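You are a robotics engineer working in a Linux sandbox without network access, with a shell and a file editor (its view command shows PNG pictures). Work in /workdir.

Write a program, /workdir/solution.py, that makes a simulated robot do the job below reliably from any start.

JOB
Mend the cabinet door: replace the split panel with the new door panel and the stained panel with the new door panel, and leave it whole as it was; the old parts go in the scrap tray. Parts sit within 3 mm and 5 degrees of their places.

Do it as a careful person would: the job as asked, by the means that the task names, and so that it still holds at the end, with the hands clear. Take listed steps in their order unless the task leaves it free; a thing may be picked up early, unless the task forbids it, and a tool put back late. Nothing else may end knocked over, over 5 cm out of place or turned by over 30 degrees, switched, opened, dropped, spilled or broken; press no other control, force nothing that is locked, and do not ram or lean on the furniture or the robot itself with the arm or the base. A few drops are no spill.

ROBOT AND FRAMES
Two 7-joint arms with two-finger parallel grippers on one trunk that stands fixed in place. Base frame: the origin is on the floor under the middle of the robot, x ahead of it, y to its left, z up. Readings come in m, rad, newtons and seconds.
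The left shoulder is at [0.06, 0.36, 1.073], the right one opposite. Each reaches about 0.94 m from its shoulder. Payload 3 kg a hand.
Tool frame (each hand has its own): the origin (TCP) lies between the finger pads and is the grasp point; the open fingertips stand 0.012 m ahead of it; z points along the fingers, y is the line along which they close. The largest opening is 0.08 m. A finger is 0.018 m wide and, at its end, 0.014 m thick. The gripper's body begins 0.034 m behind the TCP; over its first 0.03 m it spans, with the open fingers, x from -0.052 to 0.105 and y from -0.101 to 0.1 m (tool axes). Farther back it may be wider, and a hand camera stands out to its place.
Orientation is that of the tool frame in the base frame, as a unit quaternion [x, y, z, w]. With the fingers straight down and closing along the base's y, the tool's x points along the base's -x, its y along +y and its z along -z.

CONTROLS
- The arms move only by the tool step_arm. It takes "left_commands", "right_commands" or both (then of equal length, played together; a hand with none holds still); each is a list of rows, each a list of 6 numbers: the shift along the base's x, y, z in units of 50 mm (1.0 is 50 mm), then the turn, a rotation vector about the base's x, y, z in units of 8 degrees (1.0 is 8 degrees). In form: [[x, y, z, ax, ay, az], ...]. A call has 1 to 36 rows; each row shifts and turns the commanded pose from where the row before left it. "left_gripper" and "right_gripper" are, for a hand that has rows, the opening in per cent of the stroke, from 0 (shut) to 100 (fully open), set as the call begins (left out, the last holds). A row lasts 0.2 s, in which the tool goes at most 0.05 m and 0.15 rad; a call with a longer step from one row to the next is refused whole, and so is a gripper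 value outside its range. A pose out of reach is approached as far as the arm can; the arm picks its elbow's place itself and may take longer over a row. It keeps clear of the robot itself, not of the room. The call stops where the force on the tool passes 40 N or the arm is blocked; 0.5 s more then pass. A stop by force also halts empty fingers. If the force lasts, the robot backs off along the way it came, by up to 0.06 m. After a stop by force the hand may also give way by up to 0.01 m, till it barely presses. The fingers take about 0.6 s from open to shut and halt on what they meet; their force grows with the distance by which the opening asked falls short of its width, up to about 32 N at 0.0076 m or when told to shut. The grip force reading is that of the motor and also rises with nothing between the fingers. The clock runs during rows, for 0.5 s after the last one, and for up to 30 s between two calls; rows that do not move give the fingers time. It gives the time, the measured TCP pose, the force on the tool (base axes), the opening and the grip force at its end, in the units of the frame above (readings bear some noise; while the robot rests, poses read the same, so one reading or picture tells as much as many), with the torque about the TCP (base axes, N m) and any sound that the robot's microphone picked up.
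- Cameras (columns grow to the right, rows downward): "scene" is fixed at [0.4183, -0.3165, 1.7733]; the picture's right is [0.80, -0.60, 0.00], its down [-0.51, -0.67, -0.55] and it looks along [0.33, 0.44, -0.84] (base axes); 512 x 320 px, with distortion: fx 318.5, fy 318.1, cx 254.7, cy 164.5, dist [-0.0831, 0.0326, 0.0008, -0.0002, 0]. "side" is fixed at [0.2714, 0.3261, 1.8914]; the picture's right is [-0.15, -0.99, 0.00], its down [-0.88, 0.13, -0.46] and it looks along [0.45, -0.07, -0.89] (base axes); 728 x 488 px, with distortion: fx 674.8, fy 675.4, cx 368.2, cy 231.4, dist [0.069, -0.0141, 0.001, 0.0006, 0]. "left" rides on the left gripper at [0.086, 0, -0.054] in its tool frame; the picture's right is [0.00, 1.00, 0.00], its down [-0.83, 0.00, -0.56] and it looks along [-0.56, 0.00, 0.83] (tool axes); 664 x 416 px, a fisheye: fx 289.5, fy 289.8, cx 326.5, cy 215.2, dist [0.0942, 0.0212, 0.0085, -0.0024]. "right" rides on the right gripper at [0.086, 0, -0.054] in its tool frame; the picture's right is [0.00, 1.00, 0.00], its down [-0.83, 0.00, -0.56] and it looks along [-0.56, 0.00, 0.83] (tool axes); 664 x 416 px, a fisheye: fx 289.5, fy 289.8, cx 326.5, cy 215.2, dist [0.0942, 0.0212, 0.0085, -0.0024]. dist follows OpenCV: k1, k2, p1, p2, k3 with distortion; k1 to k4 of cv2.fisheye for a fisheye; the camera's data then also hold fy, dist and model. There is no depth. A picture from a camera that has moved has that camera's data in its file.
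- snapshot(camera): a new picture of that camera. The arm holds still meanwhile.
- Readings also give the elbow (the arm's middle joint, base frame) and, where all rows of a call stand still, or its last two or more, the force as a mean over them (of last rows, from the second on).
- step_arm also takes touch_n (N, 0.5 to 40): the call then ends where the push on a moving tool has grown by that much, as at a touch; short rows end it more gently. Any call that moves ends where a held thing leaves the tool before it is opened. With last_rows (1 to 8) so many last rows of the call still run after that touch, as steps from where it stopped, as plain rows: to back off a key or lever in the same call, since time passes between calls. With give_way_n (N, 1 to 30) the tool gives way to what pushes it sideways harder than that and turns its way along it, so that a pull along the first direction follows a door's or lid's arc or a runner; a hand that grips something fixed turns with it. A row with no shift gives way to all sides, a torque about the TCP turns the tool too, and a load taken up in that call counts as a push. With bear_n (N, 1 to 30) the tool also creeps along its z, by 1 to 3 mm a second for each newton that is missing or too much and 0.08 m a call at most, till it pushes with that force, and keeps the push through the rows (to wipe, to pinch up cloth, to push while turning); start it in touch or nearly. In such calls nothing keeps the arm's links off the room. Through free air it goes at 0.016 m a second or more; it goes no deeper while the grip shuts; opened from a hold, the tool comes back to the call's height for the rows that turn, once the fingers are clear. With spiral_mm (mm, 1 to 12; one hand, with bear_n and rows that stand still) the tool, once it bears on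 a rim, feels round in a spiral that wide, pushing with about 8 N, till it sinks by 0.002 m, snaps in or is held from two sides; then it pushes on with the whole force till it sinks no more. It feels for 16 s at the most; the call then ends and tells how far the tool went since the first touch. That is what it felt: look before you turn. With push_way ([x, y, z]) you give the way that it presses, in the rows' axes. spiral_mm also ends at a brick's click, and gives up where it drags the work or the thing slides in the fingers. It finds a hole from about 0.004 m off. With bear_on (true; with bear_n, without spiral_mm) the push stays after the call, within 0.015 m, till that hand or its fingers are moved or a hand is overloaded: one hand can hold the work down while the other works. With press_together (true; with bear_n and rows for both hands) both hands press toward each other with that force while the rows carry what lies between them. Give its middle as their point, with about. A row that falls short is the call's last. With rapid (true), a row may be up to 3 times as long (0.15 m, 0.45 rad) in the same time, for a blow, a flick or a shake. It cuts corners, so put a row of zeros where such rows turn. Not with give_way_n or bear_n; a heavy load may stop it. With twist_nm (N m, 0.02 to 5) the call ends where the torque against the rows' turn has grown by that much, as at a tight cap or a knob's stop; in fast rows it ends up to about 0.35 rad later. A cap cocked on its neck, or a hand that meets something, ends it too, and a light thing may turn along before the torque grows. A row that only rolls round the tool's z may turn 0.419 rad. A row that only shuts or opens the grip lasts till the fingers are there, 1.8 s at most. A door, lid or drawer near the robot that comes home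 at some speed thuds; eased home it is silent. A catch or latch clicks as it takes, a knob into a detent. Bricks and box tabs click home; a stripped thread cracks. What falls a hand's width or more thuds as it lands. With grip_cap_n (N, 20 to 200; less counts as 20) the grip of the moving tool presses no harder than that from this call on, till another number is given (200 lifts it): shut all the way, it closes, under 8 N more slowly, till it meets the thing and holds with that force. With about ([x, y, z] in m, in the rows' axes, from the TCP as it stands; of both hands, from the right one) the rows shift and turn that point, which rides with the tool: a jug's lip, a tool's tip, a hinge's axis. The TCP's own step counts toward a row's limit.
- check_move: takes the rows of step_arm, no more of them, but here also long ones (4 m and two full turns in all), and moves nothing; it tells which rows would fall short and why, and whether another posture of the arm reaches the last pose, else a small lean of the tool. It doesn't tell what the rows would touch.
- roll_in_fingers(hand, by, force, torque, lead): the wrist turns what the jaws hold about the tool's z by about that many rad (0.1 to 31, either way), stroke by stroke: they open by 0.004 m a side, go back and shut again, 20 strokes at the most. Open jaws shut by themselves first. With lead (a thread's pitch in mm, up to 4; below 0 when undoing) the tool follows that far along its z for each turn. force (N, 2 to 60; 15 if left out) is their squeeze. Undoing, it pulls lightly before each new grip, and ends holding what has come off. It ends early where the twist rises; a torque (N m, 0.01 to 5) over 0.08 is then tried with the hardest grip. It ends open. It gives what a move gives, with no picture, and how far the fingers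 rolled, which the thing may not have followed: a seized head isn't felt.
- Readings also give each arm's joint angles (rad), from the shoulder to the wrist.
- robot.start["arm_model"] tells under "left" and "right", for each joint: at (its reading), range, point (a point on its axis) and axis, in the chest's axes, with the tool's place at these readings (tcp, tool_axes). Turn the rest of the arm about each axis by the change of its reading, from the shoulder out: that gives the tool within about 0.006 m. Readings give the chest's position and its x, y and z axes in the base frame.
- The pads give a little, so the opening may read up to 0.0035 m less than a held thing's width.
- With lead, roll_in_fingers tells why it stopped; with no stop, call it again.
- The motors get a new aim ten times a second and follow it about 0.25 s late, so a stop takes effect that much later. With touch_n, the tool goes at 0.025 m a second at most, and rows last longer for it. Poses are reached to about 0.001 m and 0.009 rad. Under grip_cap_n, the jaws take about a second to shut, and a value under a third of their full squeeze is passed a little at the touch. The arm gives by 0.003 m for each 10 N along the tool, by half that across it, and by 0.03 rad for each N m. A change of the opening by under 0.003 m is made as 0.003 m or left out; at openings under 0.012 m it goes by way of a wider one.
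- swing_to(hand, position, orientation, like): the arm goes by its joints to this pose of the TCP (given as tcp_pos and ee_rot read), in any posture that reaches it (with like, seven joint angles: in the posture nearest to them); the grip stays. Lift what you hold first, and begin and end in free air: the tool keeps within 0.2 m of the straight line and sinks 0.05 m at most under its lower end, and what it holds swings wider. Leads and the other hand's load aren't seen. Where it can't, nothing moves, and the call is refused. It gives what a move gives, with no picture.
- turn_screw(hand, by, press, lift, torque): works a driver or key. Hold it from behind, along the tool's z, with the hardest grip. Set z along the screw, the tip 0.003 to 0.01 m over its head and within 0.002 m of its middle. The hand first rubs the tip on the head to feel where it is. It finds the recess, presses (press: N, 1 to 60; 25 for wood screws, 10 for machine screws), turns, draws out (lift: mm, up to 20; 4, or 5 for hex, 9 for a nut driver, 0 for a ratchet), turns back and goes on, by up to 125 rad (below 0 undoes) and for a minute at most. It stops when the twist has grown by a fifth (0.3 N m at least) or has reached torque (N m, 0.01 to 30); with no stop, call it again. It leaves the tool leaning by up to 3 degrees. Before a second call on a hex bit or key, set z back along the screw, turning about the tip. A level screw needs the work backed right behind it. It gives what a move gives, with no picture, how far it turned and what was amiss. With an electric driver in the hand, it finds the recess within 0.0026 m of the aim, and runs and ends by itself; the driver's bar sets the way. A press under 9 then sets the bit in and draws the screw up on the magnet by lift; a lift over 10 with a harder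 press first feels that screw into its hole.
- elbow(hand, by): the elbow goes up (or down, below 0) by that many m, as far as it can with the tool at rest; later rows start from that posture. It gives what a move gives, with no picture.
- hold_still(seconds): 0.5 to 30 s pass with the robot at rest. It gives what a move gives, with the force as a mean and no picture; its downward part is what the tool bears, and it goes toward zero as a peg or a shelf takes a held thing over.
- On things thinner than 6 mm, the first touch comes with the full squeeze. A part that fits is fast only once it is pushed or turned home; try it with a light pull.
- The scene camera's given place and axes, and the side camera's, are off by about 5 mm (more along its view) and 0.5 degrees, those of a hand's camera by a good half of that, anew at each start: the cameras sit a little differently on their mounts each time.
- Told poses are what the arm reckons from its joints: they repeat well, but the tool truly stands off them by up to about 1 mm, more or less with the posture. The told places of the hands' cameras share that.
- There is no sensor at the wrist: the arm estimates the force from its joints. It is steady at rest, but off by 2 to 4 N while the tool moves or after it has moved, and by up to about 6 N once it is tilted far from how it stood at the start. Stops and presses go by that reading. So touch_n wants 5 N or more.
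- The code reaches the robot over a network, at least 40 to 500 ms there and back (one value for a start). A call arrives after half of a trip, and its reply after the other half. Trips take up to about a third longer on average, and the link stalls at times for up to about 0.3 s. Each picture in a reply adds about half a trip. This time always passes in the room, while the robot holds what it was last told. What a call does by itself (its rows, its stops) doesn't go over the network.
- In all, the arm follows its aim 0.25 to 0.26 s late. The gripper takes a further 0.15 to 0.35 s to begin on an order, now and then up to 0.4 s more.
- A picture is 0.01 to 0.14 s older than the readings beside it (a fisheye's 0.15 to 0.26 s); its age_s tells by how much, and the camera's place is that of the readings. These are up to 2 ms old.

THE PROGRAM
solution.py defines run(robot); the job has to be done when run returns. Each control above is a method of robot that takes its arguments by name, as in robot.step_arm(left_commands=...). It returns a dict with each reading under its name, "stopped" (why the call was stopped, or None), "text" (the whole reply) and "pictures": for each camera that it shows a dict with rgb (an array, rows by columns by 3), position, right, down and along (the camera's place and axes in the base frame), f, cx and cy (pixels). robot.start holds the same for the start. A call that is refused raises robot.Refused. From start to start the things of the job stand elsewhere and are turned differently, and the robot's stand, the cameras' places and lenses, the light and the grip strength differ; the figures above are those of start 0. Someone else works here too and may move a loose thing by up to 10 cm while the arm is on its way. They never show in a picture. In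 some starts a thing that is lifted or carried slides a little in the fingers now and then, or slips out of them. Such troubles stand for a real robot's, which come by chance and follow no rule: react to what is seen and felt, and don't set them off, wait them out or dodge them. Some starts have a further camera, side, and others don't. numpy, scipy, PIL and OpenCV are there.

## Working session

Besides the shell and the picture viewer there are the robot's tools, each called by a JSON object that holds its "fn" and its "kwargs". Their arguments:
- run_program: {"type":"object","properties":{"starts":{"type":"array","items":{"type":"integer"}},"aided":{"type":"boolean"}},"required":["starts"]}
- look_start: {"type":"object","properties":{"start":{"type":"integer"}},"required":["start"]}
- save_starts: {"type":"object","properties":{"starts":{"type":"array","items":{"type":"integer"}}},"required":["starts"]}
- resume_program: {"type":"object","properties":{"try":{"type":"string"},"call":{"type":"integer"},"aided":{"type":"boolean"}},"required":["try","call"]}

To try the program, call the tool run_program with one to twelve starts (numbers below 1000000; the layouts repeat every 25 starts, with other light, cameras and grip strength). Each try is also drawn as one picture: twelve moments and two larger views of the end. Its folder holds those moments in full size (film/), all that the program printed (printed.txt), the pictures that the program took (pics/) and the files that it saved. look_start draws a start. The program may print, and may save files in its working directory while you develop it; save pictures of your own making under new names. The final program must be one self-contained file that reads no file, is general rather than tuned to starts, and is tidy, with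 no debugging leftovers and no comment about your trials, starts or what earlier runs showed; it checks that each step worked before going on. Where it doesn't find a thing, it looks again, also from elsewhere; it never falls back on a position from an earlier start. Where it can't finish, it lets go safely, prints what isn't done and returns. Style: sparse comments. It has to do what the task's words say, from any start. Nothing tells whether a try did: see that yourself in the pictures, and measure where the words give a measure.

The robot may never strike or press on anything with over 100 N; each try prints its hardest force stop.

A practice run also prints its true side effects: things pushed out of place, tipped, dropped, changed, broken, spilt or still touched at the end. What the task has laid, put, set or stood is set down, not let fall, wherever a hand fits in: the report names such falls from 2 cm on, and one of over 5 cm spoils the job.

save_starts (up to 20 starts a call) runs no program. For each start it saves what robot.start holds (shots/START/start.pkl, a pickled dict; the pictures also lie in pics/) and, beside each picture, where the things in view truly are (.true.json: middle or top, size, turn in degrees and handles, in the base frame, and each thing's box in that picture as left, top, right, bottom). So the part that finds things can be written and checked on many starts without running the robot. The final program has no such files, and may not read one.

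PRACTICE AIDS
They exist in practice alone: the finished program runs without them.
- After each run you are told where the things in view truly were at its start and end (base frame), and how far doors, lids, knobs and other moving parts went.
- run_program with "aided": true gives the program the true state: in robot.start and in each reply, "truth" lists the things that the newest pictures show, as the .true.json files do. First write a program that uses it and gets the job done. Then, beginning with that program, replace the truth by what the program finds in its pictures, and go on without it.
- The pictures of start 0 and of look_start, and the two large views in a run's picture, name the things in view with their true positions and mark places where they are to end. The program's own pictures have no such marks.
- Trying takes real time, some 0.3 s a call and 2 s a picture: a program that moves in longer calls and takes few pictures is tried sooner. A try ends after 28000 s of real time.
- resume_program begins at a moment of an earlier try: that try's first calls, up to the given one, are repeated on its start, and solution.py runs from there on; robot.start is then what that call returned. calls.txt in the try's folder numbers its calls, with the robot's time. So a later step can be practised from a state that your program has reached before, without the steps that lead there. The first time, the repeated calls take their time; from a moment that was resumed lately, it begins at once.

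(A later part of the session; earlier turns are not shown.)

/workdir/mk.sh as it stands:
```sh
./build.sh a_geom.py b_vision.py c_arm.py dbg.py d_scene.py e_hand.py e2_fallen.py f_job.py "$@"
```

```bash
cd /workdir && cat src/f_job.py
```

```text
# ---------------------------------------------------------------- the job

LEAN = 30
SWAY = (0.0012, 0, 0), (0, 0.0012, 0)


class Job(Retriever):
    def persist(self, step, *arguments):
        """Carry a step out, from wherever an earlier attempt left things."""
        self.blocked = []
        for attempt in range(8):
            try:
                if not self.held:
                    self.work_with(self.cell.left)
                return step(*arguments, attempt)
            except Miss as miss:
                note('MISS', step.__name__, miss)
                last = miss
        raise Trouble(last)

    def aside(self, attempt):
        """A different small offset for each attempt at a narrow fit."""
        return 0.0012 * np.array([(0, 0), (0.5, -1), (-0.5, 1), (0, 0), (-1, -0.5), (1, 0.5), (0, -2), (0, 2)][attempt])

    def find_damage(self, attempt):
        """The seats of the split and the stained panel."""
        view = self.look_at_front((0, 0.04, -0.04)[attempt % 3])
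        marks = [marking(view, panel) for panel in self.panels]
        note('marks', np.round(marks, 3), 'door', mm(self.door), 'mounts', mm(self.arm.mount.pose), mm(self.eye.mount.pose))
        sound, split, stained = np.argsort(marks)
        if not marks[sound] < MARKED < marks[split]:
            raise Miss("the damaged panels cannot be told from the sound one")
        self.blemishes = {panel: blemish(view, panel) for panel in self.panels}
        return split, stained

    # Opening the door

    def in_hole(self, peg):
        if peg is not self.held:
            self.find(peg)
            x, y, z = carry(inv(self.frame.pose @ PEG_SEATS[self.pegs.index(peg)]), peg.pose[:3, 3])
            peg.rest_on(self.frame if x > -0.02 and np.hypot(y, z) < 0.006 else None)
        return peg.base is self.frame

    def draw_peg(self, peg, attempt):
        if self.in_hole(peg):
            self.grasp(peg)
            if not self.shove(self.door @ PEG_SEATS[self.pegs.index(peg)] @ shift(-0.032), pace=0.003):
                self.let_go(self.frame)
                raise Miss("a peg does not come out")
        self.pick(peg)
        self.set_down()

    def lift_rail(self, attempt):
        self.find(self.rail)
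        if self.held or self.rail.pose[2, 3] > self.bench[2, 3] + 0.07:
            self.pick(self.rail)
            self.set_down()

    def line_up(self, seat, attempt):
        """Bring the held part over its seat and measure it there. Gives its pose when seated, if the hand fits there."""
        part = self.held

        def fitting():
            return self.facings(part, seat, inv(part.local), self.arm.gap)

        facing = (fitting() + [np.eye(4)])[0]
        self.bring(raised(self.door @ seat @ facing, self.clear_height(part, self.door @ seat, 0.028)))
        if not self.inspect(attempt):
            raise Miss("the held part cannot be made out")
        if not any(np.allclose(T, facing) for T in fitting()):
            self.set_down()
            raise Miss("the part had shifted in the fingers")
        return self.frame.pose @ seat @ facing

    def scrap_places(self, half):
        """Where the foot of a panel with these half sizes can go in the tray, the best place first."""
        tray = self.tray.pose @ turn("z", 180 * (self.tray.pose[0, 0] < 0))
        taken = np.array([carry(inv(tray), p.pose[:3, 3])[1] for p in self.panels if p.base is self.tray])
        rows = sorted((0.047, 0, -0.047, 0.024, -0.024), key=lambda y: np.maximum(0, 0.09 - abs(y - taken)).sum())
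        for yaw, y, x in product((0, -10, -20, 10, 20), rows, (0.066, 0.058, 0.035)):
            foot = shift(x, y, TRAY_FLOOR + 0.012 * any(abs(y - taken) < 0.042 + half[1])) @ turn("z", yaw)
            if (abs(carry(foot, lattice((0, -2 * half[2] - 0.01), (-half[1], half[1]), 0))) < (0.082, 0.095, 1)).all():
                yield tray @ foot

    def lay_down_path(self, foot, local, height, low):
        """Tool poses: with the panel leaning on its foot, then as the open lower finger lets it sink."""
        path = [foot @ shift(z=0.002) @ turn("y", -LEAN) @ shift(z=height / 2) @ inv(local)]
        start = inv(foot) @ path[0]
        ledge = carry(start, [0, 0.04 * np.sign(-start[0, 1]), PAD_Z[0]])
        radius, first = np.hypot(ledge[0], ledge[2]), np.arctan2(-ledge[0], ledge[2])
        for angle in np.linspace(first, np.arccos(low / radius), 4)[1:]:
            path.append(foot @ shift(-radius * np.sin(angle) - ledge[0], 0, radius * np.cos(angle) - ledge[2]) @ start)
        pivot = foot @ shift(-radius * np.sin(angle), 0, radius * np.cos(angle))
        overhang = max(height - radius, 0)
        return path + [pivot @ shift(-0.013 - overhang, 0, 0.002) @ turn("y", 7) @ inv(pivot) @ path[-1]]

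    def hanging_panel(self):
        """A box round the held panel that lies about in line with the fingers: its pose in the hand, and its half sizes."""
        twins = [self.held.local @ T for T in turns((0, 180), "x", (0, 90, 180, 270))]
        local = min(twins, key=lambda T: T[2, 2] - self.arm.side * T[0, 1])
        tip = np.degrees(np.arcsin(local[2, 1]))
        local = local @ turn("x", tip - np.clip(tip, -8, 8))
        return local, abs(inv(local) @ self.held.local)[:3, :3] @ PANEL_HALF

    def carry_low(self):
        """Carry the held panel from above its seat along the door's front, low down and far from the bench's edge."""
        panel, (local, half) = self.held, self.hanging_panel()
        first = min(carry(inv(self.bench), panel.pose[:3, 3])[1], 0.08)
        for height in np.arange(0.05, 0.16, 0.005):
            path = [self.bench @ shift(-0.025, y, height) @ turn("y", -13) @ shift(z=half[2]) @ inv(local)
                    for y in np.linspace(first, -0.23, 17)]
            if all(self.suits(T, self.arm.gap, margin=0.006) and self.room_for(panel, T @ panel.local) > 0.006 for T in path):
                note('lane', round(height, 3))
                return self.follow(raised(path[0], self.arm.aim[2, 3] - path[0][2, 3]), path[0], path[-1])

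    def scrap_plan(self):
        """The tool's path that lays the held panel in the tray, and where the panel will then lie."""
        local, half = self.hanging_panel()
        for stretch, low, foot in product((0.7, 0.71), (0.029, 0.033, 0.04, 0.05), list(self.scrap_places(half))):
            path = self.lay_down_path(foot, local, 2 * half[2], low)
            if (all(self.arm.reaches(T, stretch) for T in path + [raised(path[0], 0.08)])
                    and all(self.room_at(T, 0.08, ignore=self.panels) > 0.002 for T in path)):
                note('locate scrap', low, mm(inv(self.tray.pose) @ foot), stretch)
                return path, foot @ shift(0.0145 - half[2], 0, PANEL_HALF[0]) @ turn("y", -90) @ inv(local) @ self.held.local
        raise Trouble("the scrap tray is out of reach")

    def shows_in_tray(self, panel):
        """Search a picture of the tray's floor for an old panel's blemish."""
        before, view = panel.pose, self.look()
        places = [self.tray.pose @ shift(x, y, 0.014) @ turn("z", yaw) @ turn("y", 90)
                  for x, y, yaw in mesh((-0.036, 0.036, 7), (-0.06, 0.06, 11), range(0, 180, 15))]
        for panel.pose in sorted(places, key=lambda place: apart(place, before)[0] - 0.2 * abs(place[:3, 2] @ before[:3, 2])):
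            if self.recognise(panel, [view]) > 0.92:
                note('match tray', round(self.recognise(panel, [view]), 2), mm(inv(before) @ panel.pose)[:3])
                return True
        note('locate tray: not in it')
        panel.pose = before
        return False

    def in_tray(self, panel):
        if panel not in self.things:
            self.go(shift(*self.tray.pose[:3, 3]) @ shift(-0.13, 0.05, 0.2) @ DOWN, 0.08)
            if self.shows_in_tray(panel):
                self.things.append(panel)
        self.find(panel)
        if self.within_tray(panel):
            panel.rest_on(self.tray)
        return panel.base is self.tray

    def scrap(self, index, attempt):
        def hover():
            return [raised(self.scrap_plan()[0][0], 0.065)]

        panel, seat = self.panels[index], PANEL_SEATS[index]
        if panel.base is None and not attempt:
            self.lose(panel)
        if self.in_tray(panel):
            return
        self.pick(panel)
        if np.linalg.norm((panel.pose - self.door @ seat)[:2, 3]) < 0.02:
            self.inspect(attempt)
            self.carry_low()
        self.approach(self.tray, hover)
        if self.arm is self.cell.left and (attempt or self.held_gap < 0.008) and self.inspect(attempt):
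            self.go(*hover())
        arm, (path, lying) = self.arm, self.scrap_plan()
        if arm.move(raised(path[0], 0.012), pace=0.01, touch_n=8):
            arm.move(path[0], pace=0.002, touch_n=6)
        self.check_grip()
        note('feed tray', round(1000 * (arm.pose[2, 3] - path[0][2, 3]), 1))
        if arm.pose[2, 3] > path[0][2, 3] + 0.03:
            arm.travel(raised(path[0], 0.08), pace=0.01)
            raise Miss("the panel does not come down in the tray")
        panel.rest_on(None)
        self.held = None
        for opening in 0.03, 0.055, 0.08:
            arm.move(opening=opening, wait=1)
        arm.move(*path[1:], pace=0.004, touch_n=10, wait=2)
        arm.travel(raised(arm.aim, 0.09), pace=0.02)
        panel.pose = lying
        if not self.shows_in_tray(panel):
            self.lose(panel)
        if not self.in_tray(panel):
            raise Miss("an old panel is not in the tray")

    # Closing it

    def settle(self, seat, goal, height, slack):
        """Let go of the held part if it is down in its seat; otherwise take it out again."""
        part = self.held
        short = part.pose[2, 3] - goal[2, 3]
        note('feed short', round(short * 1000, 1))
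        if short > slack:
            self.shove(raised(part.pose, height - short), pace=0.005)
            raise Miss("the part caught on its way in")
        if self.arm.gap > 0.03:  # The lower fingertip lets the rail down in front of the panels.
            self.arm.grip(self.arm.gap + 0.008)
            back = self.arm.aim @ shift(z=-0.014)
            self.arm.move(back, raised(back, -0.018), pace=0.003, touch_n=8)
        self.let_go(self.frame)
        part.local = seat

    def seated(self, part, seat, view):
        """Whether a view of the door's front shows a part down in its seat."""
        score = best_fit(part, [self.frame.pose @ raised(seat, height) for height in (0, 0.007, 0.016)],
                         lambda: share(fit([(view, part)], {part: (0, 0.5, 4, 2, 0, 0)}, self.things)))
        proud = part.points()[:, 2].max() - Thing(part.solids, seat, self.frame).points()[:, 2].max()
        note('seated', round(score, 2), mm(inv(seat) @ part.local), round(1000 * proud, 1))
        if score < 0.35:
            self.lose(part)
        return score >= 0.35 and proud < 0.0035

    def fit_panel(self, panel, index, attempt):
        seat = PANEL_SEATS[index]
        self.pick(panel, seat)
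        goal, side = self.line_up(seat, attempt), np.sign(seat[1, 3])
        # The panel's foot passes the stile's top, the muntins' tops and the end of the stile's slot.
        entries = [(0.149, 0.141, 0), (0.113, 0.106, 0.0003), (0.106, 0.098, -0.0008)] if side else [(0.113, 0.104, 0)]
        aim, path = shift(*self.aside(attempt)) @ goal, []
        for top, bottom, y in entries:
            path += [shift(0, side * y, top) @ aim] + wiggle(shift(0, side * y, top) @ aim, shift(0, side * y, bottom) @ aim, *SWAY)
        self.arm.travel(raised(path[0], 0.005) @ inv(panel.local), pace=0.01)
        self.shove(*path, raised(aim, -0.0015), pace=0.003, touch_n=9)
        self.settle(seat, goal, entries[0][0] + 0.005, 0.0045)
        if not self.seated(panel, seat, self.look_at_front(seat[1, 3])):
            raise Miss("a new panel is not down in its seat")
        panel.local = seat

    def fit_rail(self, attempt):
        rail = self.rail
        self.pick(rail, RAIL_SEAT)
        goal = self.line_up(RAIL_SEAT, attempt)
        aim = shift(self.aside(attempt)[0]) @ self.frame.pose @ RAIL_SEAT
        facing, short = inv(self.frame.pose @ RAIL_SEAT) @ goal, 0.028 * (self.arm.gap > 0.03)

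        def pose(y, height, tilt):
            return aim @ shift(0, y, height) @ turn("x", tilt) @ facing

        # One end goes in first and is drawn against its stile, which lines the other end up.
        self.arm.travel(pose(0.003, 0.059, 3) @ inv(rail.local), pace=0.01)
        if self.shove(*wiggle(pose(0.003, 0.055, 3), pose(0.003, 0.046, 3), *SWAY), pose(0.003, 0.042, 3), pace=0.002, touch_n=9):
            self.shove(pose(-0.0018, 0.042, 3), pace=0.0006, touch_n=6)
            y = carry(inv(aim), rail.pose[:3, 3])[1] - 0.0005
            note('rail y', round(y * 1000, 1))
            self.shove(*wiggle(pose(y, 0.042, 3), pose(y, 0.035, 0), SWAY[0], (0, 0, 0)), pose(y + 0.0005, short - 0.0015, 0),
                       pace=0.002, touch_n=12)
        self.gauge([self.look()])
        self.settle(RAIL_SEAT, raised(goal, short), 0.06 - short, 0.002)
        if not self.seated(rail, RAIL_SEAT, self.look_at_front()):
            raise Miss("the rail is not down in its seat")
        rail.local = RAIL_SEAT

    def start_peg(self, peg):
        """Take a peg from the bench and push it into its hole as far as the grip will. True if it snapped home."""
        arm, seat = self.arm, PEG_SEATS[self.pegs.index(peg)]
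        self.pick(peg)
        if apart(peg.local, inv(PEG_GRIP))[1] > 20:
            self.set_down()
            raise Miss("a peg had to be taken anew")
        self.bring(self.door @ seat @ shift(-0.036))
        self.gauge([self.look()])
        hole = self.frame.pose @ seat

        def depth():
            return carry(inv(hole), peg.pose[:3, 3])[0]

        def along(distance):
            return shift(*distance * hole[:3, 0]) @ peg.pose

        arm.travel(hole @ shift(-0.025) @ inv(peg.local), pace=0.006)
        self.shove(*wiggle(hole @ shift(-0.022), hole @ shift(-0.011), SWAY[1], (0, 0, 0.0012)), hole @ shift(-0.008), pace=0.002, touch_n=9)
        for _ in range(2):
            if depth() < -0.0105:
                arm.move(wait=2, bear_n=9, spiral_mm=3, push_way=hole[:3, 0].tolist())
        self.check_grip()
        note('peg depth', round(depth() * 1000, 1))
        if depth() < -0.0115:
            self.shove(along(-0.032 - depth()), pace=0.004)
            raise Miss("a peg does not enter its hole")
        self.shove(along(0.003 - depth()), pace=0.0015, touch_n=12)
        snapped = arm.heard("snap")
        note('snap', snapped)
        self.shove(along(-0.0015), pace=0.003)
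        self.let_go(self.frame)
        return snapped

    def fit_peg(self, peg, attempt):
        arm, seat = self.arm, PEG_SEATS[self.pegs.index(peg)]
        snapped = not self.in_hole(peg) and self.start_peg(peg)
        above = raised(self.door @ seat @ PEG_GRIP, 0.055)
        self.go(above, 0.036)
        # The side of the shut fingers presses it home.
        home, back = self.frame.pose @ seat @ shift(-0.029, 0, 0.003), self.standing_out(peg, self.look()) + 0.008
        self.go(home @ shift(-back, 0, 0.03) @ DOWN, 0)
        if arm.move(home @ shift(-back) @ DOWN, pace=0.004, touch_n=8):
            arm.move(home @ shift(0.009) @ DOWN, pace=0.0015, touch_n=min(28 + 5 * attempt, 38))
            snapped |= arm.heard("snap")
            note('snap', arm.heard("snap"))
        arm.travel(home @ shift(-back, 0, 0.01) @ DOWN, pace=0.005)
        self.go(above, 0.036)
        if self.standing_out(peg, self.look()) > (0.0015 if snapped or attempt > 1 else 0):
            raise Miss("a peg does not go home")

    def check_door(self, attempt):
        view = self.look_at_front((0, 0.04, -0.04)[attempt % 3], 0.14)
        marks = [marking(view, Thing(PANEL, self.frame.pose @ seat)) for seat in PANEL_SEATS]
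        note('marks', np.round(marks, 3))
        if max(marks) > MARKED:
            raise Miss("a panel in the door does not look sound")

    def steps(self):
        """The job's steps, as (what it is, method, arguments)."""
        split, stained = self.persist(self.find_damage)
        first, second = sorted(self.spares, key=lambda p: p.pose[0, 3])
        return [("draw the first peg", self.draw_peg, self.pegs[0]),
                ("draw the second peg", self.draw_peg, self.pegs[1]),
                ("lift the rail off", self.lift_rail),
                ("scrap the split panel", self.scrap, split),
                ("fit the first new panel", self.fit_panel, first, split),
                ("scrap the stained panel", self.scrap, stained),
                ("fit the second new panel", self.fit_panel, second, stained),
                ("put the rail back", self.fit_rail),
                ("put the first peg back", self.fit_peg, self.pegs[0]),
                ("put the second peg back", self.fit_peg, self.pegs[1]),
                ("check the door", self.check_door)]

    def can_wait(self, step, *arguments):
        """Whether a step that is held up may be left till the others are done."""
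        return not self.held and (step == self.fit_peg or step == self.scrap and not self.panels[arguments[0]].base)

    def mend(self):
        steps, waiting = [("find the parts and mend the door",)], 0
        try:
            self.persist(self.survey)
            steps = self.steps()
            while steps:
                try:
                    self.persist(*steps[0][1:])
                    steps, waiting = steps[1:], 0
                except Trouble as trouble:
                    note('MISS waits', trouble)
                    steps, waiting = steps[1:] + steps[:1], waiting + 1
                    if waiting == len(steps) or not self.can_wait(*steps[-1][1:]):
                        raise
        except Trouble as trouble:
            self.stand_down()
            print(f"Stopped because {trouble}. Not done: {', '.join(step[0] for step in steps)}.")


def run(robot):
    Job(robot).mend()
```

```bash
cd /workdir && cat src/e2_fallen.py; cat src/z_cfg.py src/z_drop.py
```

```text
# ---------------------------------------------------------------- parts that have fallen flat

def leaning(y, z, degrees):
    return shift(0, y, z) @ turn("x", degrees) @ DOWN


# Tool poses over a lying panel. One finger holds a long edge down while the other prises the opposite edge up;
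# then the hand rights itself, and the panel comes to stand between the fingers.
HINGE = shift(0, -0.043, -0.006)
PRISE = [HINGE @ turn("x", angle) @ inv(HINGE) @ leaning(0.006, 0.015, -3.3) for angle in np.linspace(0, 40, 8)]
RIGHT = [leaning(*step) for step in ((-0.025, 0.056, 39), (-0.03, 0.063, 35), (-0.033, 0.067, 25), (-0.035, 0.069, 12),
                                     (-0.036, 0.069, -2), (-0.034, 0.059, -6))]
SCOOPED = RIGHT[-1] @ shift(z=0.016) @ turn("x", 90) @ turn("y", 90)
PRESSES = [turn("z", yaw) @ shift(near, 0, height) @ turn("y", tilt) @ DOWN
           for tilt, near, height in ((0, 0, 0.0105), (20, 0.008, 0.013), (32, 0.018, 0.0137)) for yaw in range(0, 360, 20)]


class Retriever(Handler):
    """Getting hold of parts that have fallen flat."""

    def half(self, part):
        return PANEL_HALF if part.solids is PANEL else RAIL_HALF

    def stance(self, part):
        """The opening of the fingers as they press on a part."""
        return 0.04 if part.solids is PANEL else 0.012

    def inland(self, pose):
        """How far a pose lies from the bench's edges."""
        return np.linalg.norm((self.brink - pose[:3, 3])[:, :2], axis=1).min(initial=1)

    def footprint(self, pose):
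        """Axes on the bench under a lying part, with x along the part's z."""
        pose = pose @ turn("z", 180 * (pose[2, 0] > 0)) @ turn("y", -90)
        return raised(level(pose), self.bench[2, 3] - pose[2, 3])

    def flattened(self, part, pose):
        return self.footprint(pose) @ shift(z=self.half(part)[0]) @ turn("y", 90)

    def free(self, arm, part, tool, gap, margin):
        """Whether a hand can work at a pose close to the bench."""
        bodies = (arm.body(raised(tool, z), gap) for z in (0, 0.05, 0.1))
        return (arm.reaches(tool, 0.712 - margin) and arm.reaches(raised(tool, 0.05), 0.712 - margin)
                and all(room(body, self.without(part)) > margin and room_among(body, self.clutter) > margin for body in bodies))

    def scoops(self, arm, panel, pose, margin):
        """The ways to scoop a lying panel up: the tool poses, and the panel's pose at their end."""
        for offset, edge, spin in product((0, 0.022, -0.022), turns((0, 180)), turns((0, 180))):
            axes = self.footprint(pose) @ edge
            path = [axes @ shift(offset) @ T @ spin for T in PRISE + RIGHT]
            if self.inland(axes @ HINGE) > 0.035 and all(self.free(arm, panel, path[k], gap, margin)
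                                                         for k, gap in ((7, 0.06), (0, 0.08), (10, 0.02), (13, 0.02))):
                yield path, axes @ SCOOPED

    def takeable(self, arm, part, pose, margin):
        if part.solids is PANEL:
            return any(self.scoops(arm, part, pose, margin))
        return any(self.free(arm, part, self.flattened(part, pose) @ turn("z", 180) @ grip, width + SPARE, margin)
                   and self.facings(part, RAIL_SEAT, grip, width) for grip, width in EDGE_GRIPS)

    def pressing(self, part, pose, press):
        """The tool pose with the fingertips on the middle of a lying part."""
        top = pose[2, 3] + 1 / max(abs(pose[2, :3]) / self.half(part))
        return raised(self.footprint(pose), top - self.bench[2, 3]) @ press

    def way_out(self, part, arms):
        """An arm, and the shortest way over the bench to where the part lies flat and that arm can take it."""
        start, flat = part.pose, self.lies_flat(part)
        twists = (-1, 0, 1) if part.solids is PANEL else (0,)
        queue, ways = [(2 * k, (k, 0, 0, 0), None, -1) for k in range(len(arms))], {None: []}
        while queue:
            cost, node, parent, least = heappop(queue)
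            if node in ways:
                continue
            arm, (k, x, y, twist) = arms[node[0]], node
            pose = shift(*start[:3, 3] + [0.01 * x, 0.015 * y, 0]) @ turn("z", 15 * twist) @ shift(*-start[:3, 3]) @ start
            gap = min(self.room_for(part, pose), room_among([Thing(part.solids, pose)], self.clutter))
            if gap < least or self.inland(pose) < min(self.inland(start), 0.025):
                continue
            ways[node] = ways[parent] + [pose]
            if not any(self.free(arm, part, self.pressing(part, pose, press), self.stance(part), 0.004) for press in PRESSES):
                continue
            if parent and (self.takeable(arm, part, pose, 0.007) if flat else self.room_for(part, self.flattened(part, pose)) > 0.006):
                return arm, ways[node]
            for dx, dy, turned in product((-1, 0, 1), (-1, 0, 1), twists):
                if abs(twist + turned) < 7:
                    length = np.linalg.norm((dx, dy, turned)) + (gap < 0.002) * (5 + 20 * abs(turned))
                    heappush(queue, (cost + length, (k, x + dx, y + dy, twist + turned), node, min(0.004, gap - 0.0005)))
        raise Trouble("a fallen part is out of reach")

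    def lies_flat(self, part):
        return abs(part.pose[2, 0]) > 0.99 and part.pose[2, 3] < self.bench[2, 3] + self.half(part)[0] + 0.005

    def drag(self, part, arm, way):
        """Press on a lying part and slide it as far along its way as one hold allows."""
        def stretch(press):
            return list(takewhile(lambda tool: self.free(arm, part, tool, self.stance(part), 0.004),
                                  (self.pressing(part, pose, press) for pose in way)))

        press = max(PRESSES, key=lambda press: len(stretch(press)))
        path = stretch(press)
        note('locate drag', arm.name, len(way), len(path), mm(inv(DOWN) @ press), mm(self.footprint(way[0])), mm(self.footprint(way[len(path) - 1])))
        self.work_with(arm)
        self.go(raised(path[0], 0.05), self.stance(part))
        if self.match(part, [self.look()]) < 0.45:
            return self.hunt(part)
        first = self.pressing(part, part.pose, press)
        if apart(first, path[0])[0] > 0.015:
            return
        arm.travel(raised(first, 0.015), pace=0.01)
        arm.move(raised(first, -0.006), pace=0.002, touch_n=7)
        before, under = self.flattened(part, part.pose), inv(arm.pose)
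        arm.move(*[raised(tool, arm.aim[2, 3] - tool[2, 3]) for tool in path[1:]], pace=0.006, wait=1, bear_n=10, push_way=[0, 0, -1])
        after, arm.aim = self.flattened(part, arm.pose @ under @ before), arm.pose
        arm.travel(raised(arm.aim, 0.05), pace=0.01)
        view = self.look()
        lagging = [blend(after, before, lag) for lag in (0, 0.15, 0.3, 0.6)]
        guesses = lagging + [shift(*after[:3, 3] - T[:3, 3]) @ T for T in lagging[1:]]
        if best_fit(part, guesses, lambda: self.match(part, [view], (8, 8, 2, 3, 3, 8)), 0.75) < 0.58:
            self.hunt(part)

    def scoop(self, panel, arm):
        """Raise a lying panel on to a long edge, and take it by the other one."""
        def plan():
            for margin in 0.006, 0.003, 0.001:
                for found in self.scoops(arm, panel, panel.pose, margin):
                    return found
            raise Miss("there is no room to scoop a panel up")

        self.work_with(arm)
        self.approach(panel, lambda: (raised(plan()[0][0], 0.05), 0.08))
        path, standing = plan()
        note('locate scoop', arm.name, mm(path[0]))
        arm.travel(raised(path[0], 0.02), pace=0.01, grip_cap_n=20)
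        if (arm.move(path[0], pace=0.002, wait=1) and arm.move(opening=0, wait=6)
                and arm.move(*path[1:len(PRISE)], pace=0.002) and arm.gap > 0.02):
            arm.move(*path[len(PRISE):-1], pace=0.0015, wait=1)
        if 0.003 < arm.gap < 0.02:
            arm.grip(0.022)
            arm.move(path[-1], pace=0.003)
            arm.move(opening=0, wait=5, grip_cap_n=200)
            if self.take(panel, inv(standing) @ path[-1], 0.012):
                self.shove(raised(panel.pose, 0.03), pace=0.006)
                return
        arm.move(opening=0.08, wait=4, grip_cap_n=200)
        arm.travel(raised(arm.aim, 0.05), pace=0.01)
        raise Miss("a lying panel did not come up")

    def hooks(self, panel):
        """The ways to tip a leaning panel up on its foot with one finger: the tool poses, and the grip that ends them."""
        for under, twist, yaw, offset in product((6.5, 4.5), turns([0], "x", (0, 90)), (0, 180), (0, 0.015, -0.015)):
            top = (abs(twist[:3, :3]) @ PANEL_HALF)[2]
            twin = max((twist @ T for T in turns((0, 180), "x", (0, 180))), key=lambda T: (panel.pose @ T)[2, [0, 2]].sum())
            foot, grip = panel.pose @ twin @ shift(z=-top), turn("z", yaw) @ shift(0, offset, top - 0.025) @ ALONG
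            rise = np.degrees(np.arctan2(foot[2, 0], foot[2, 2])) - 27
            last = foot @ turn("y", rise) @ shift(z=top) @ grip
            ledge = carry(last, [0, 0.02 * np.sign(-grip[0, 1]), PAD_Z[0]])
            path = [shift(*carry(foot @ turn("y", angle), [-0.003, grip[1, 3], 2 * top - 0.007]) - ledge) @ last
                    for angle in np.linspace(-under, rise, 5)]
            if 5 < rise < 52 and abs(foot[2, 1]) < 0.3 and self.suits(path[0], 0.04, stretch=0.7) and self.suits(last, 0.04, [panel]):
                yield path + [path[-1] @ shift(z=0.0135), last], twin @ grip

    def hook(self, panel):
        def plan():
            for found in self.hooks(panel):
                return found
            raise Miss("there is no room to tip a panel up")

        arm = self.arm
        self.approach(panel, lambda: (plan()[0][0] @ shift(z=-0.06), 0.04))
        path, grip = plan()
        note('locate hook', mm(path[0]))
        arm.travel(path[0] @ shift(z=-0.035), pace=0.01)
        if arm.move(*path[:-1], pace=0.003, touch_n=10):
            arm.move(path[-1], pace=0.005, opening=0, wait=4)
            if self.take(panel, grip, 0.012):
                self.shove(raised(panel.pose, 0.03), pace=0.006)
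                return
        arm.grip(0.04)
        arm.travel(arm.aim @ shift(z=-0.06), pace=0.01)
        raise Miss("a leaning panel did not come up")

    def crosswise(self):
        """Whether the held panel is held by a long edge."""
        return abs(self.held.local[2, 1]) > 0.8

    def swings(self, panel, seat):
        """Tool poses that stand a panel on its long edge near the bench's front, and then go round to its short edge."""
        spots = [self.bench @ shift(BENCH_EDGE + 0.075, y) @ turn("z", yaw) for y in np.arange(0.44, -0.3, -0.03) for yaw in (0, 180)]
        for spot, (grip, width), twin in product(spots, PANEL_GRIPS, turns((0, 180), "x", (0, 180))):
            held = inv(panel.local @ twin)
            pose = spot @ shift(z=PANEL_HALF[1]) @ turn("z", 90) @ turn("x", -90 * np.sign(held[1, 2]))
            first, last = pose @ held, pose @ grip
            corner = shift(*last[:3, 3] - first[:3, 3]) @ first
            if (held[0, 1] * grip[0, 1] > 0 and last[2, 3] - pose[2, 3] > 0.019 and grip[2, 3] > 0.031 and last[0, 2] > 0.7 and last[2, 2] < 0.01
                    and self.room_for(panel, pose) > 0.02 and self.facings(panel, seat, grip, width, 0.003)
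                    and all(self.suits(T, 0.022, stretch=0.7, margin=0.004) for T in (first, blend(corner, last, 0.5), last))):
                yield first, corner, last, grip

    def turn_upright(self, panel, seat):
        for first, corner, last, grip in self.swings(panel, seat):
            note('locate swing', mm(first), mm(last), mm(grip @ inv(ALONG)))
            self.go(raised(first, 0.02))
            self.arm.move(raised(first, -0.008), pace=0.002, touch_n=6)
            self.check_grip()
            self.arm.grip(0.02)
            self.arm.move(corner, pace=0.005)
            self.arm.travel(last)
            self.arm.grip(0)
            panel.local, self.held_gap = inv(grip), self.arm.gap
            self.shove(raised(panel.pose, 0.04), pace=0.006)
            return
        raise Trouble("there is no free place to turn a panel round")

    def find_groove(self, rail):
        """Tell a lying rail's lower edge by the notches beside its tenons."""
        vote = 0
        for end in SIDES:
            hovers = [self.footprint(rail.pose) @ shift(0, end * 0.13, z) @ T @ DOWN for z in (0.08, 0.14, 0.22) for T in turns((0, 180))]
            for tool in [T for T in hovers if self.suits(T, 0.08, margin=0.01)][:1]:
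                self.go(tool, 0.08)
                view = self.look()
                self.match(rail, [view])
                red = 2 * view.map("red")[1::3, 1::3] - 1
                for sign, twin in zip(SIDES, turns([0], "x", (0, 180))):
                    shown = view.backdrop(self.without(rail) + [Thing(RAIL, rail.pose @ twin)])[1] == "red"
                    vote += sign * np.sum(red * shown[:red.shape[0], :red.shape[1]])
                note('locate groove', round(vote, 1))
        rail.pose = rail.pose @ turn("x", 180 * (vote < 0))

    def retrieve(self, part, seat):
        """Scoop a fallen panel up, or bring a fallen rail to where it can be gripped."""
        arms = [self.cell.left] + [self.cell.right] * (part in self.panels)
        for _ in range(8):
            if self.lies_flat(part):
                part.pose = self.flattened(part, part.pose)
            if part.solids is RAIL and abs(part.pose[2, 2]) < 0.7:
                self.find_groove(part)
            elif part.solids is RAIL:
                part.pose = part.pose @ turn("x", 180 * (part.pose[2, 2] < 0))
            if part.solids is PANEL and any(self.hooks(part)):
                return self.hook(part)
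            if self.choose(part, seat):
                return
            for arm in arms:
                if part.solids is PANEL and self.lies_flat(part) and self.takeable(arm, part, part.pose, 0.003):
                    return self.scoop(part, arm)
            if part in self.panels and self.rail.base is not self.frame:
                raise Trouble("a fallen panel has to wait till the rail is off the bench")
            self.drag(part, *self.way_out(part, arms))

    def pick(self, part, seat=None):
        self.find(part)
        if part.base is None and part.solids is not PEG:
            self.retrieve(part, seat)
        super().pick(part, seat)
        if part in self.spares and self.crosswise():
            self.turn_upright(part, seat)

DROP_SEED, DROP_STOP = 3, False
DROP_WHAT = [("scrap the split panel", 0.17, 0.88)]


# ---- development only: let a part fall somewhere on its way, and end after that step
class _Done(BaseException): pass
def run(robot):
    J = Job(robot)
    rng = np.random.default_rng(int(np.asarray(robot.start['pictures']['left']['rgb'], int).sum()) % 100000 + DROP_SEED)
    what = DROP_WHAT[rng.integers(len(DROP_WHAT))]
    name, lo, hi = what
    S = dict(left=rng.uniform(lo, hi), done=False, step=None)
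    call = Cell.call
    def dropping(self, control, **a):
        rows = a.get('left_commands')
        if S['done'] or rows is None or not J.held or S['step'] != name: return call(self, control, **a)
        d = np.cumsum(np.linalg.norm(np.array(rows)[:, :3], axis=1) * 0.05)
        if d[-1] < S['left']:
            S['left'] -= d[-1]; return call(self, control, **a)
        k = int(np.searchsorted(d, S['left'])); S['done'] = True
        if k: call(self, control, left_commands=rows[:k])
        rest = (rows[k:k + 3] + [[0] * 6] * 3)[:4]
        r = call(self, control, left_commands=rest, left_gripper=(J.held_gap + 0.008) / 0.08 * 100)
        r = call(self, control, left_commands=[[0] * 6] * 4, left_gripper=0)
        note('DROP', name, r['left_tcp_pos'], r['left_finger_gap'])
        r['stopped'] = 'lost'
        return r
    Cell.call = dropping
    steps = J.steps
    def wrapped():
        out = []
        for n, f, *a in steps():
            if S['step'] is None and DROP_STOP and out and out[-1][0] == name: break
            out.append((n, f, *a))
        names = {(f.__name__, *map(id, a)): n for n, f, *a in out}
        persist = J.persist
        def p(f, *a):
            S['step'] = names.get((f.__name__, *map(id, a))); return persist(f, *a)
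        J.persist = p
        return out
    J.steps = wrapped
    J.mend()
```

```bash
cd /workdir && cat src/e_hand.py
```

```text
# ---------------------------------------------------------------- handling

FINGERTIP = 0.0142
SPARE = 0.022
PEG_GRIP = shift(-0.0125, 0, 0.003) @ DOWN


def grips_from_top(solids, width, depths, offsets, tilts, tip=0):
    """Grips on the faces of an upright part, as (tool pose, width), the deepest and straightest first."""
    def cost(choice):
        depth, offset, tilt, yaw = choice
        return -250 * depth + 50 * abs(offset) + abs(tilt - 0.1) / 15 + yaw / 400

    part = Thing(solids, turn("x", tip))
    grips = [turn("z", yaw) @ shift(0, offset, part.points()[:, 2].max() - depth) @ turn("x", tilt) @ ALONG
             for depth, offset, tilt, yaw in sorted(product(depths, offsets, tilts, (0, 180)), key=cost)]
    return [(inv(part.pose) @ grip, width) for grip in grips if room([Thing(PALM, grip)], [part]) > 0.0015]


def peg_grip(yaw, tilt):
    """A grip on a lying peg, and the width that the fingers have to span."""
    slant, tip = abs(np.sin(np.radians(yaw))), np.radians(tilt)
    x, width = (-0.0125, 0.0148) if slant < 0.1 else (-0.009, 0.023) if slant < 0.9 else (0.0005, 0.04)
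    return shift(x, 0, FINGERTIP * np.cos(tip) + 0.009 * abs(np.sin(tip)) - PEG_REST) @ turn("z", yaw) @ turn("y", tilt) @ DOWN, width


def squared(grip):
    """What a slanting grip on a peg becomes as the shutting pads turn the peg square to them."""
    yaw, pivot = np.degrees(np.arctan2(-grip[0, 1], grip[1, 1])), shift(*grip[:3, 3])
    return pivot @ turn("z", 180 * round(yaw / 180) - yaw) @ inv(pivot) @ grip


PEG_GRIPS = [peg_grip(yaw, tilt) for tilt in (0, -30, 30, -45, 45) for yaw in (0, 180, 90, -90, 30, -30, 150, -150, 50, -50, 130, -130)]
EDGE_GRIPS = [(turn("z", 180) @ shift(-0.0055, offset) @ turn("z", 15) @ turn("y", -90) @ ALONG, 0.041) for offset in (0, -0.015, 0.015)]
RAIL_GRIPS = grips_from_top(RAIL, 0.021, (0.025, 0.018, 0.012), (0, 0.03, -0.03, 0.075, -0.075), (0, 20)) + EDGE_GRIPS
PANEL_GRIPS = grips_from_top(PANEL, 0.012, (0.027, 0.023, 0.018, 0.012), (0, 0.012, -0.012, 0.02, -0.02), (0, 12, 20, -12))
CROSS_GRIPS = [grip for tip in (90, -90) for grip in grips_from_top(PANEL, 0.012, (0.025, 0.018), (0, 0.025, -0.025), (0,), tip)]


class Handler(Scene):
    """Picking parts up and putting them down."""

    def suits(self, tool, gap, ignore=(), stretch=0.71, margin=0.001):
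        return all(self.arm.reaches(T, stretch) and self.room_at(T, gap, ignore) > margin
                   for T in (tool, tool @ shift(z=-0.02), tool @ shift(z=-0.05)))

    def facings(self, part, seat, grip, width, margin=0.001, ways=(0, 180)):
        """The ways round in which a grip lets the hand take a part to its seat."""
        seat = raised(self.door @ seat, 0.04 * (width > 0.03))  # Under a rail's edge a finger needs room.
        return [T for T in turns(ways) if self.suits(seat @ T @ grip, width + SPARE, [part], margin=margin)]

    def choose(self, part, seat=None):
        """The best grip, width and opening, if any, that suit the part where it lies, and at its seat if one is given."""
        if part.solids is PEG:
            if part.base is self.frame:
                return PEG_GRIP, 0.0145, 0.0145 + SPARE
            grips = PEG_GRIPS
        else:
            grips = RAIL_GRIPS if part.solids is RAIL else PANEL_GRIPS + CROSS_GRIPS
            twins = turns((0, 180), "x", (0, 180) if part.solids is PANEL else (0,))
            part.pose = max((part.pose @ twin for twin in twins), key=lambda T: 4 * T[2, 2] - 2 * T[0, 2] + T[0, 0] + T[2, 0])
        limits = (0.69, 0.004), (0.708, 0.004), (0.708, 0.002)
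        for again, spare, way, (stretch, margin), (grip, width) in product((False, True), (SPARE, 0.008), (0, 180), limits, grips):
            if (again == any(grip is other for other in self.blocked) and self.suits(part.pose @ grip, width + spare, [part], stretch, 0.002)
                    and (seat is None or self.facings(part, seat, grip, width, margin, [way]))):
                return grip, width, width + spare
        return None

    def take(self, part, grip, width):
        """Count a part as held if the shut fingers stand as far apart as it is wide."""
        if part.solids is PEG and self.arm.gap < 0.018:
            grip, width = squared(grip), 0.0145
        if abs(self.arm.gap - width) < 0.003:
            part.base, part.local, self.held, self.held_gap = self.arm, inv(grip), part, self.arm.gap
            self.blocked = []
        return self.held is part

    def grasp(self, part, seat=None):
        def plan():
            choice = self.choose(part, seat)
            if not choice:
                raise Miss("a part lies where the fingers cannot take it")
            return choice

        def hover():
            grip, _, opening = plan()
            return part.pose @ grip @ shift(z=-0.065), opening

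        arm = self.arm
        self.find(part)
        view = self.approach(part.base or part, hover)
        if part.base is self.stand and share(fit([(view, part)], {part: (0.7, 5, 0.5, 0, 0.7, 0.7)}, self.things)) < 0.35:
            self.lose(part)
            raise Miss("a new panel is not in the stand")
        if part.base is self.frame and part.solids is PEG:
            self.standing_out(part, view)
        self.realign(*hover())
        grip, width, opening = plan()
        tool = part.pose @ grip
        note('grip', mm(grip @ inv(ALONG)), width, round(opening, 3))
        arm.travel(tool @ shift(z=-0.04), pace=0.01, opening=opening)
        if arm.move(tool, pace=0.004, touch_n=9) or apart(arm.pose, tool)[0] < 0.002:
            arm.grip(0)
            if self.take(part, grip, width):
                return
        if arm.gap < 0.003:
            self.lose(part)
        else:
            self.blocked.append(grip)
        arm.grip(opening)
        arm.travel(tool @ shift(z=-0.065), pace=0.01)
        raise Miss("the fingers missed the part")

    def pick(self, part, seat=None):
        """Have a part in the hand, clear of everything."""
        if self.held is not part:
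            self.grasp(part, seat)
            if not self.shove(raised(part.pose, self.clear_height(part, part.pose)), pace=0.006):
                raise Miss("a part caught as it was lifted")

    def shove(self, *goals, **options):
        """Move the held part through some poses. True if nothing stopped it."""
        done = self.arm.move(*[goal @ inv(self.held.local) for goal in goals], **options)
        self.check_grip()
        return done

    def bring(self, goal):
        local = self.held.local
        self.go(goal @ inv(local))
        if self.held.local is not local:
            self.go(goal @ inv(self.held.local))

    def let_go(self, base=None):
        self.held.rest_on(base)
        self.held = None
        self.arm.grip(self.arm.gap + SPARE)
        self.arm.travel(self.arm.aim @ shift(z=-0.06), pace=0.01)

    def resting_places(self, part):
        if part.solids is PANEL:
            return [self.stand.pose @ seat @ T for T in turns((0, 180)) for seat in STAND_SEATS]
        if part.solids is RAIL:
            stance = shift(z=0.021) if self.arm.gap < 0.03 else shift(z=0.0105) @ turn("y", -90)
            return [self.bench @ shift(-0.123, y) @ T @ stance for T in turns((0, 180)) for y in (0, -0.03, 0.03, -0.06, 0.06, -0.09, 0.09)]
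        side = SIDES[self.pegs.index(part)]
        spots = [(-0.097, 0.225), (-0.115, 0.225), (-0.097, 0.26)] + list(product((-0.08, -0.122), (0.16, 0.12, 0.08, 0.05, 0.2)))
        places = [self.bench @ shift(x, side * y, PEG_REST) for x, y in spots]
        return sorted(places, key=lambda place: -min(self.room_at(place @ PEG_GRIPS[0][0] @ shift(z=-0.008), 0.037), 0.0095))

    def set_down(self):
        """Put the held part on the first of its resting places that is free."""
        part, arm = self.held, self.arm

        def tool_at(place):
            tool = place @ inv(part.local)
            return raised(tool, max(0, self.bench[2, 3] + FINGERTIP - tool[2, 3]))

        for place in self.resting_places(part):
            if self.room_for(part, place) < (0.0005 if part.solids is PANEL else 0.004) or not self.suits(tool_at(place), arm.gap + SPARE):
                continue
            above = raised(place, max(self.clear_height(part, place), 0.035))
            self.bring(above)
            if part.solids is not PANEL:
                self.gauge([self.look()])
            tool = tool_at(place)
            if arm.move(above @ inv(part.local), raised(tool, 0.01), pace=0.005, touch_n=8):
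                arm.move(tool, pace=0.002, touch_n=7)
            self.check_grip()
            if arm.pose[2, 3] > tool[2, 3] + 0.004:
                self.shove(above, pace=0.005)
                continue
            self.let_go()
            part.pose = place
            score = self.match(part, [self.look()])
            note('match set', round(score, 2), mm(inv(place) @ part.pose))
            if score < 0.5:
                self.hunt(part)
            return
        raise Trouble("there is no free place to put a part down")

    def standing_out(self, peg, view):
        """How far a peg in the door stands out of its seat."""
        seat = PEG_SEATS[self.pegs.index(peg)]
        score = best_fit(peg, self.berths(peg), lambda: share(fit([(view, peg)], {peg: (3, 0, 0, 0, 0, 0)}, self.things)))
        note('peg out', round(score, 2), mm(inv(seat) @ peg.local)[0])
        if score < 0.3:
            self.lose(peg)
            raise Miss("a peg is not in its hole")
        return seat[0, 3] - peg.local[0, 3]

    def stand_down(self):
        """Put down whatever is held, and take the hand away."""
        arm = self.arm
        with suppress(Trouble):
            if self.held:
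                self.set_down()
        with suppress(Trouble):
            if self.held:
                arm.move(raised(arm.aim, self.bench[2, 3] - arm.aim[2, 3]), pace=0.004, touch_n=6)
                self.let_go()
            arm.travel(raised(arm.aim, max(0, 1.08 - arm.aim[2, 3])), pace=0.02)
```

```bash
cd /workdir && cat > src/z_cfg.py <<'E'

DROP_SEED, DROP_STOP = 5, True
DROP_WHAT = [("scrap the split panel", 0.17, 0.72)]
E
./mk.sh z_cfg.py z_drop.py; cat dr2.sh brief.sh
```

```text
#!/bin/bash
# dr2.sh RUN... : drop/recovery digest with call numbers, repeated lines folded
for r in "$@"; do r=$(basename $r); echo "== $r"; awk '/^#/{n=$1; if($0~/passed its limit/){split($3,a,"<"); print n,"FORCE",$3,$5,$6,$7}; next} /^(DROP|locate|MISS|lane)/&&!/^locate (t|scrap)/{print n,$0}' runs/$r/log.txt | sed 's/  */ /g; s/:[0-9]*//g; s/\.[0-9] / /g; s/\. / /g' | cut -c1-${W:-100} | awk '{k=$2 $3 $4 $5 $6; if(k==p){c++; next} if(c) print "   (+" c " alike)"; c=0; p=k; print} END{if(c) print "   (+" c " alike)"}' | head -${N:-30}; done
#!/bin/bash
# compact lines per run
for r in "$@"; do echo "== $r $(cat runs/$r/printed.txt | head -3 | cut -c1-120 | tr '\n' ' ')"; awk '/^#/{n=$1; if($0~/passed its limit|held thing/) print "  ",n,"FORCE/LOST",$3; next} /^(MISS|DROP)/{print "  ",n,$0} /^snap/{s=s substr($2,1,1)} /^peg out/{s=s " " $4 " "} /^feed/{f=f " " $3} /^gauge/{if(!g||$2<g)g=$2} /^match (set|tray)/{if(!ms||$3<ms)ms=$3; next} /^match/{if(!m||$3<m)m=$3} /^seated/{if(!se||$2<se)se=$2} /^locate (brown|red|pale)/{print "  ",n,$0} END{print "   pegs",s,"| short",f,"| min gauge",g,"match",m,"set",ms,"seated",se}' runs/$r/log.txt | sed 's/  */ /g' | cut -c1-200; done
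```

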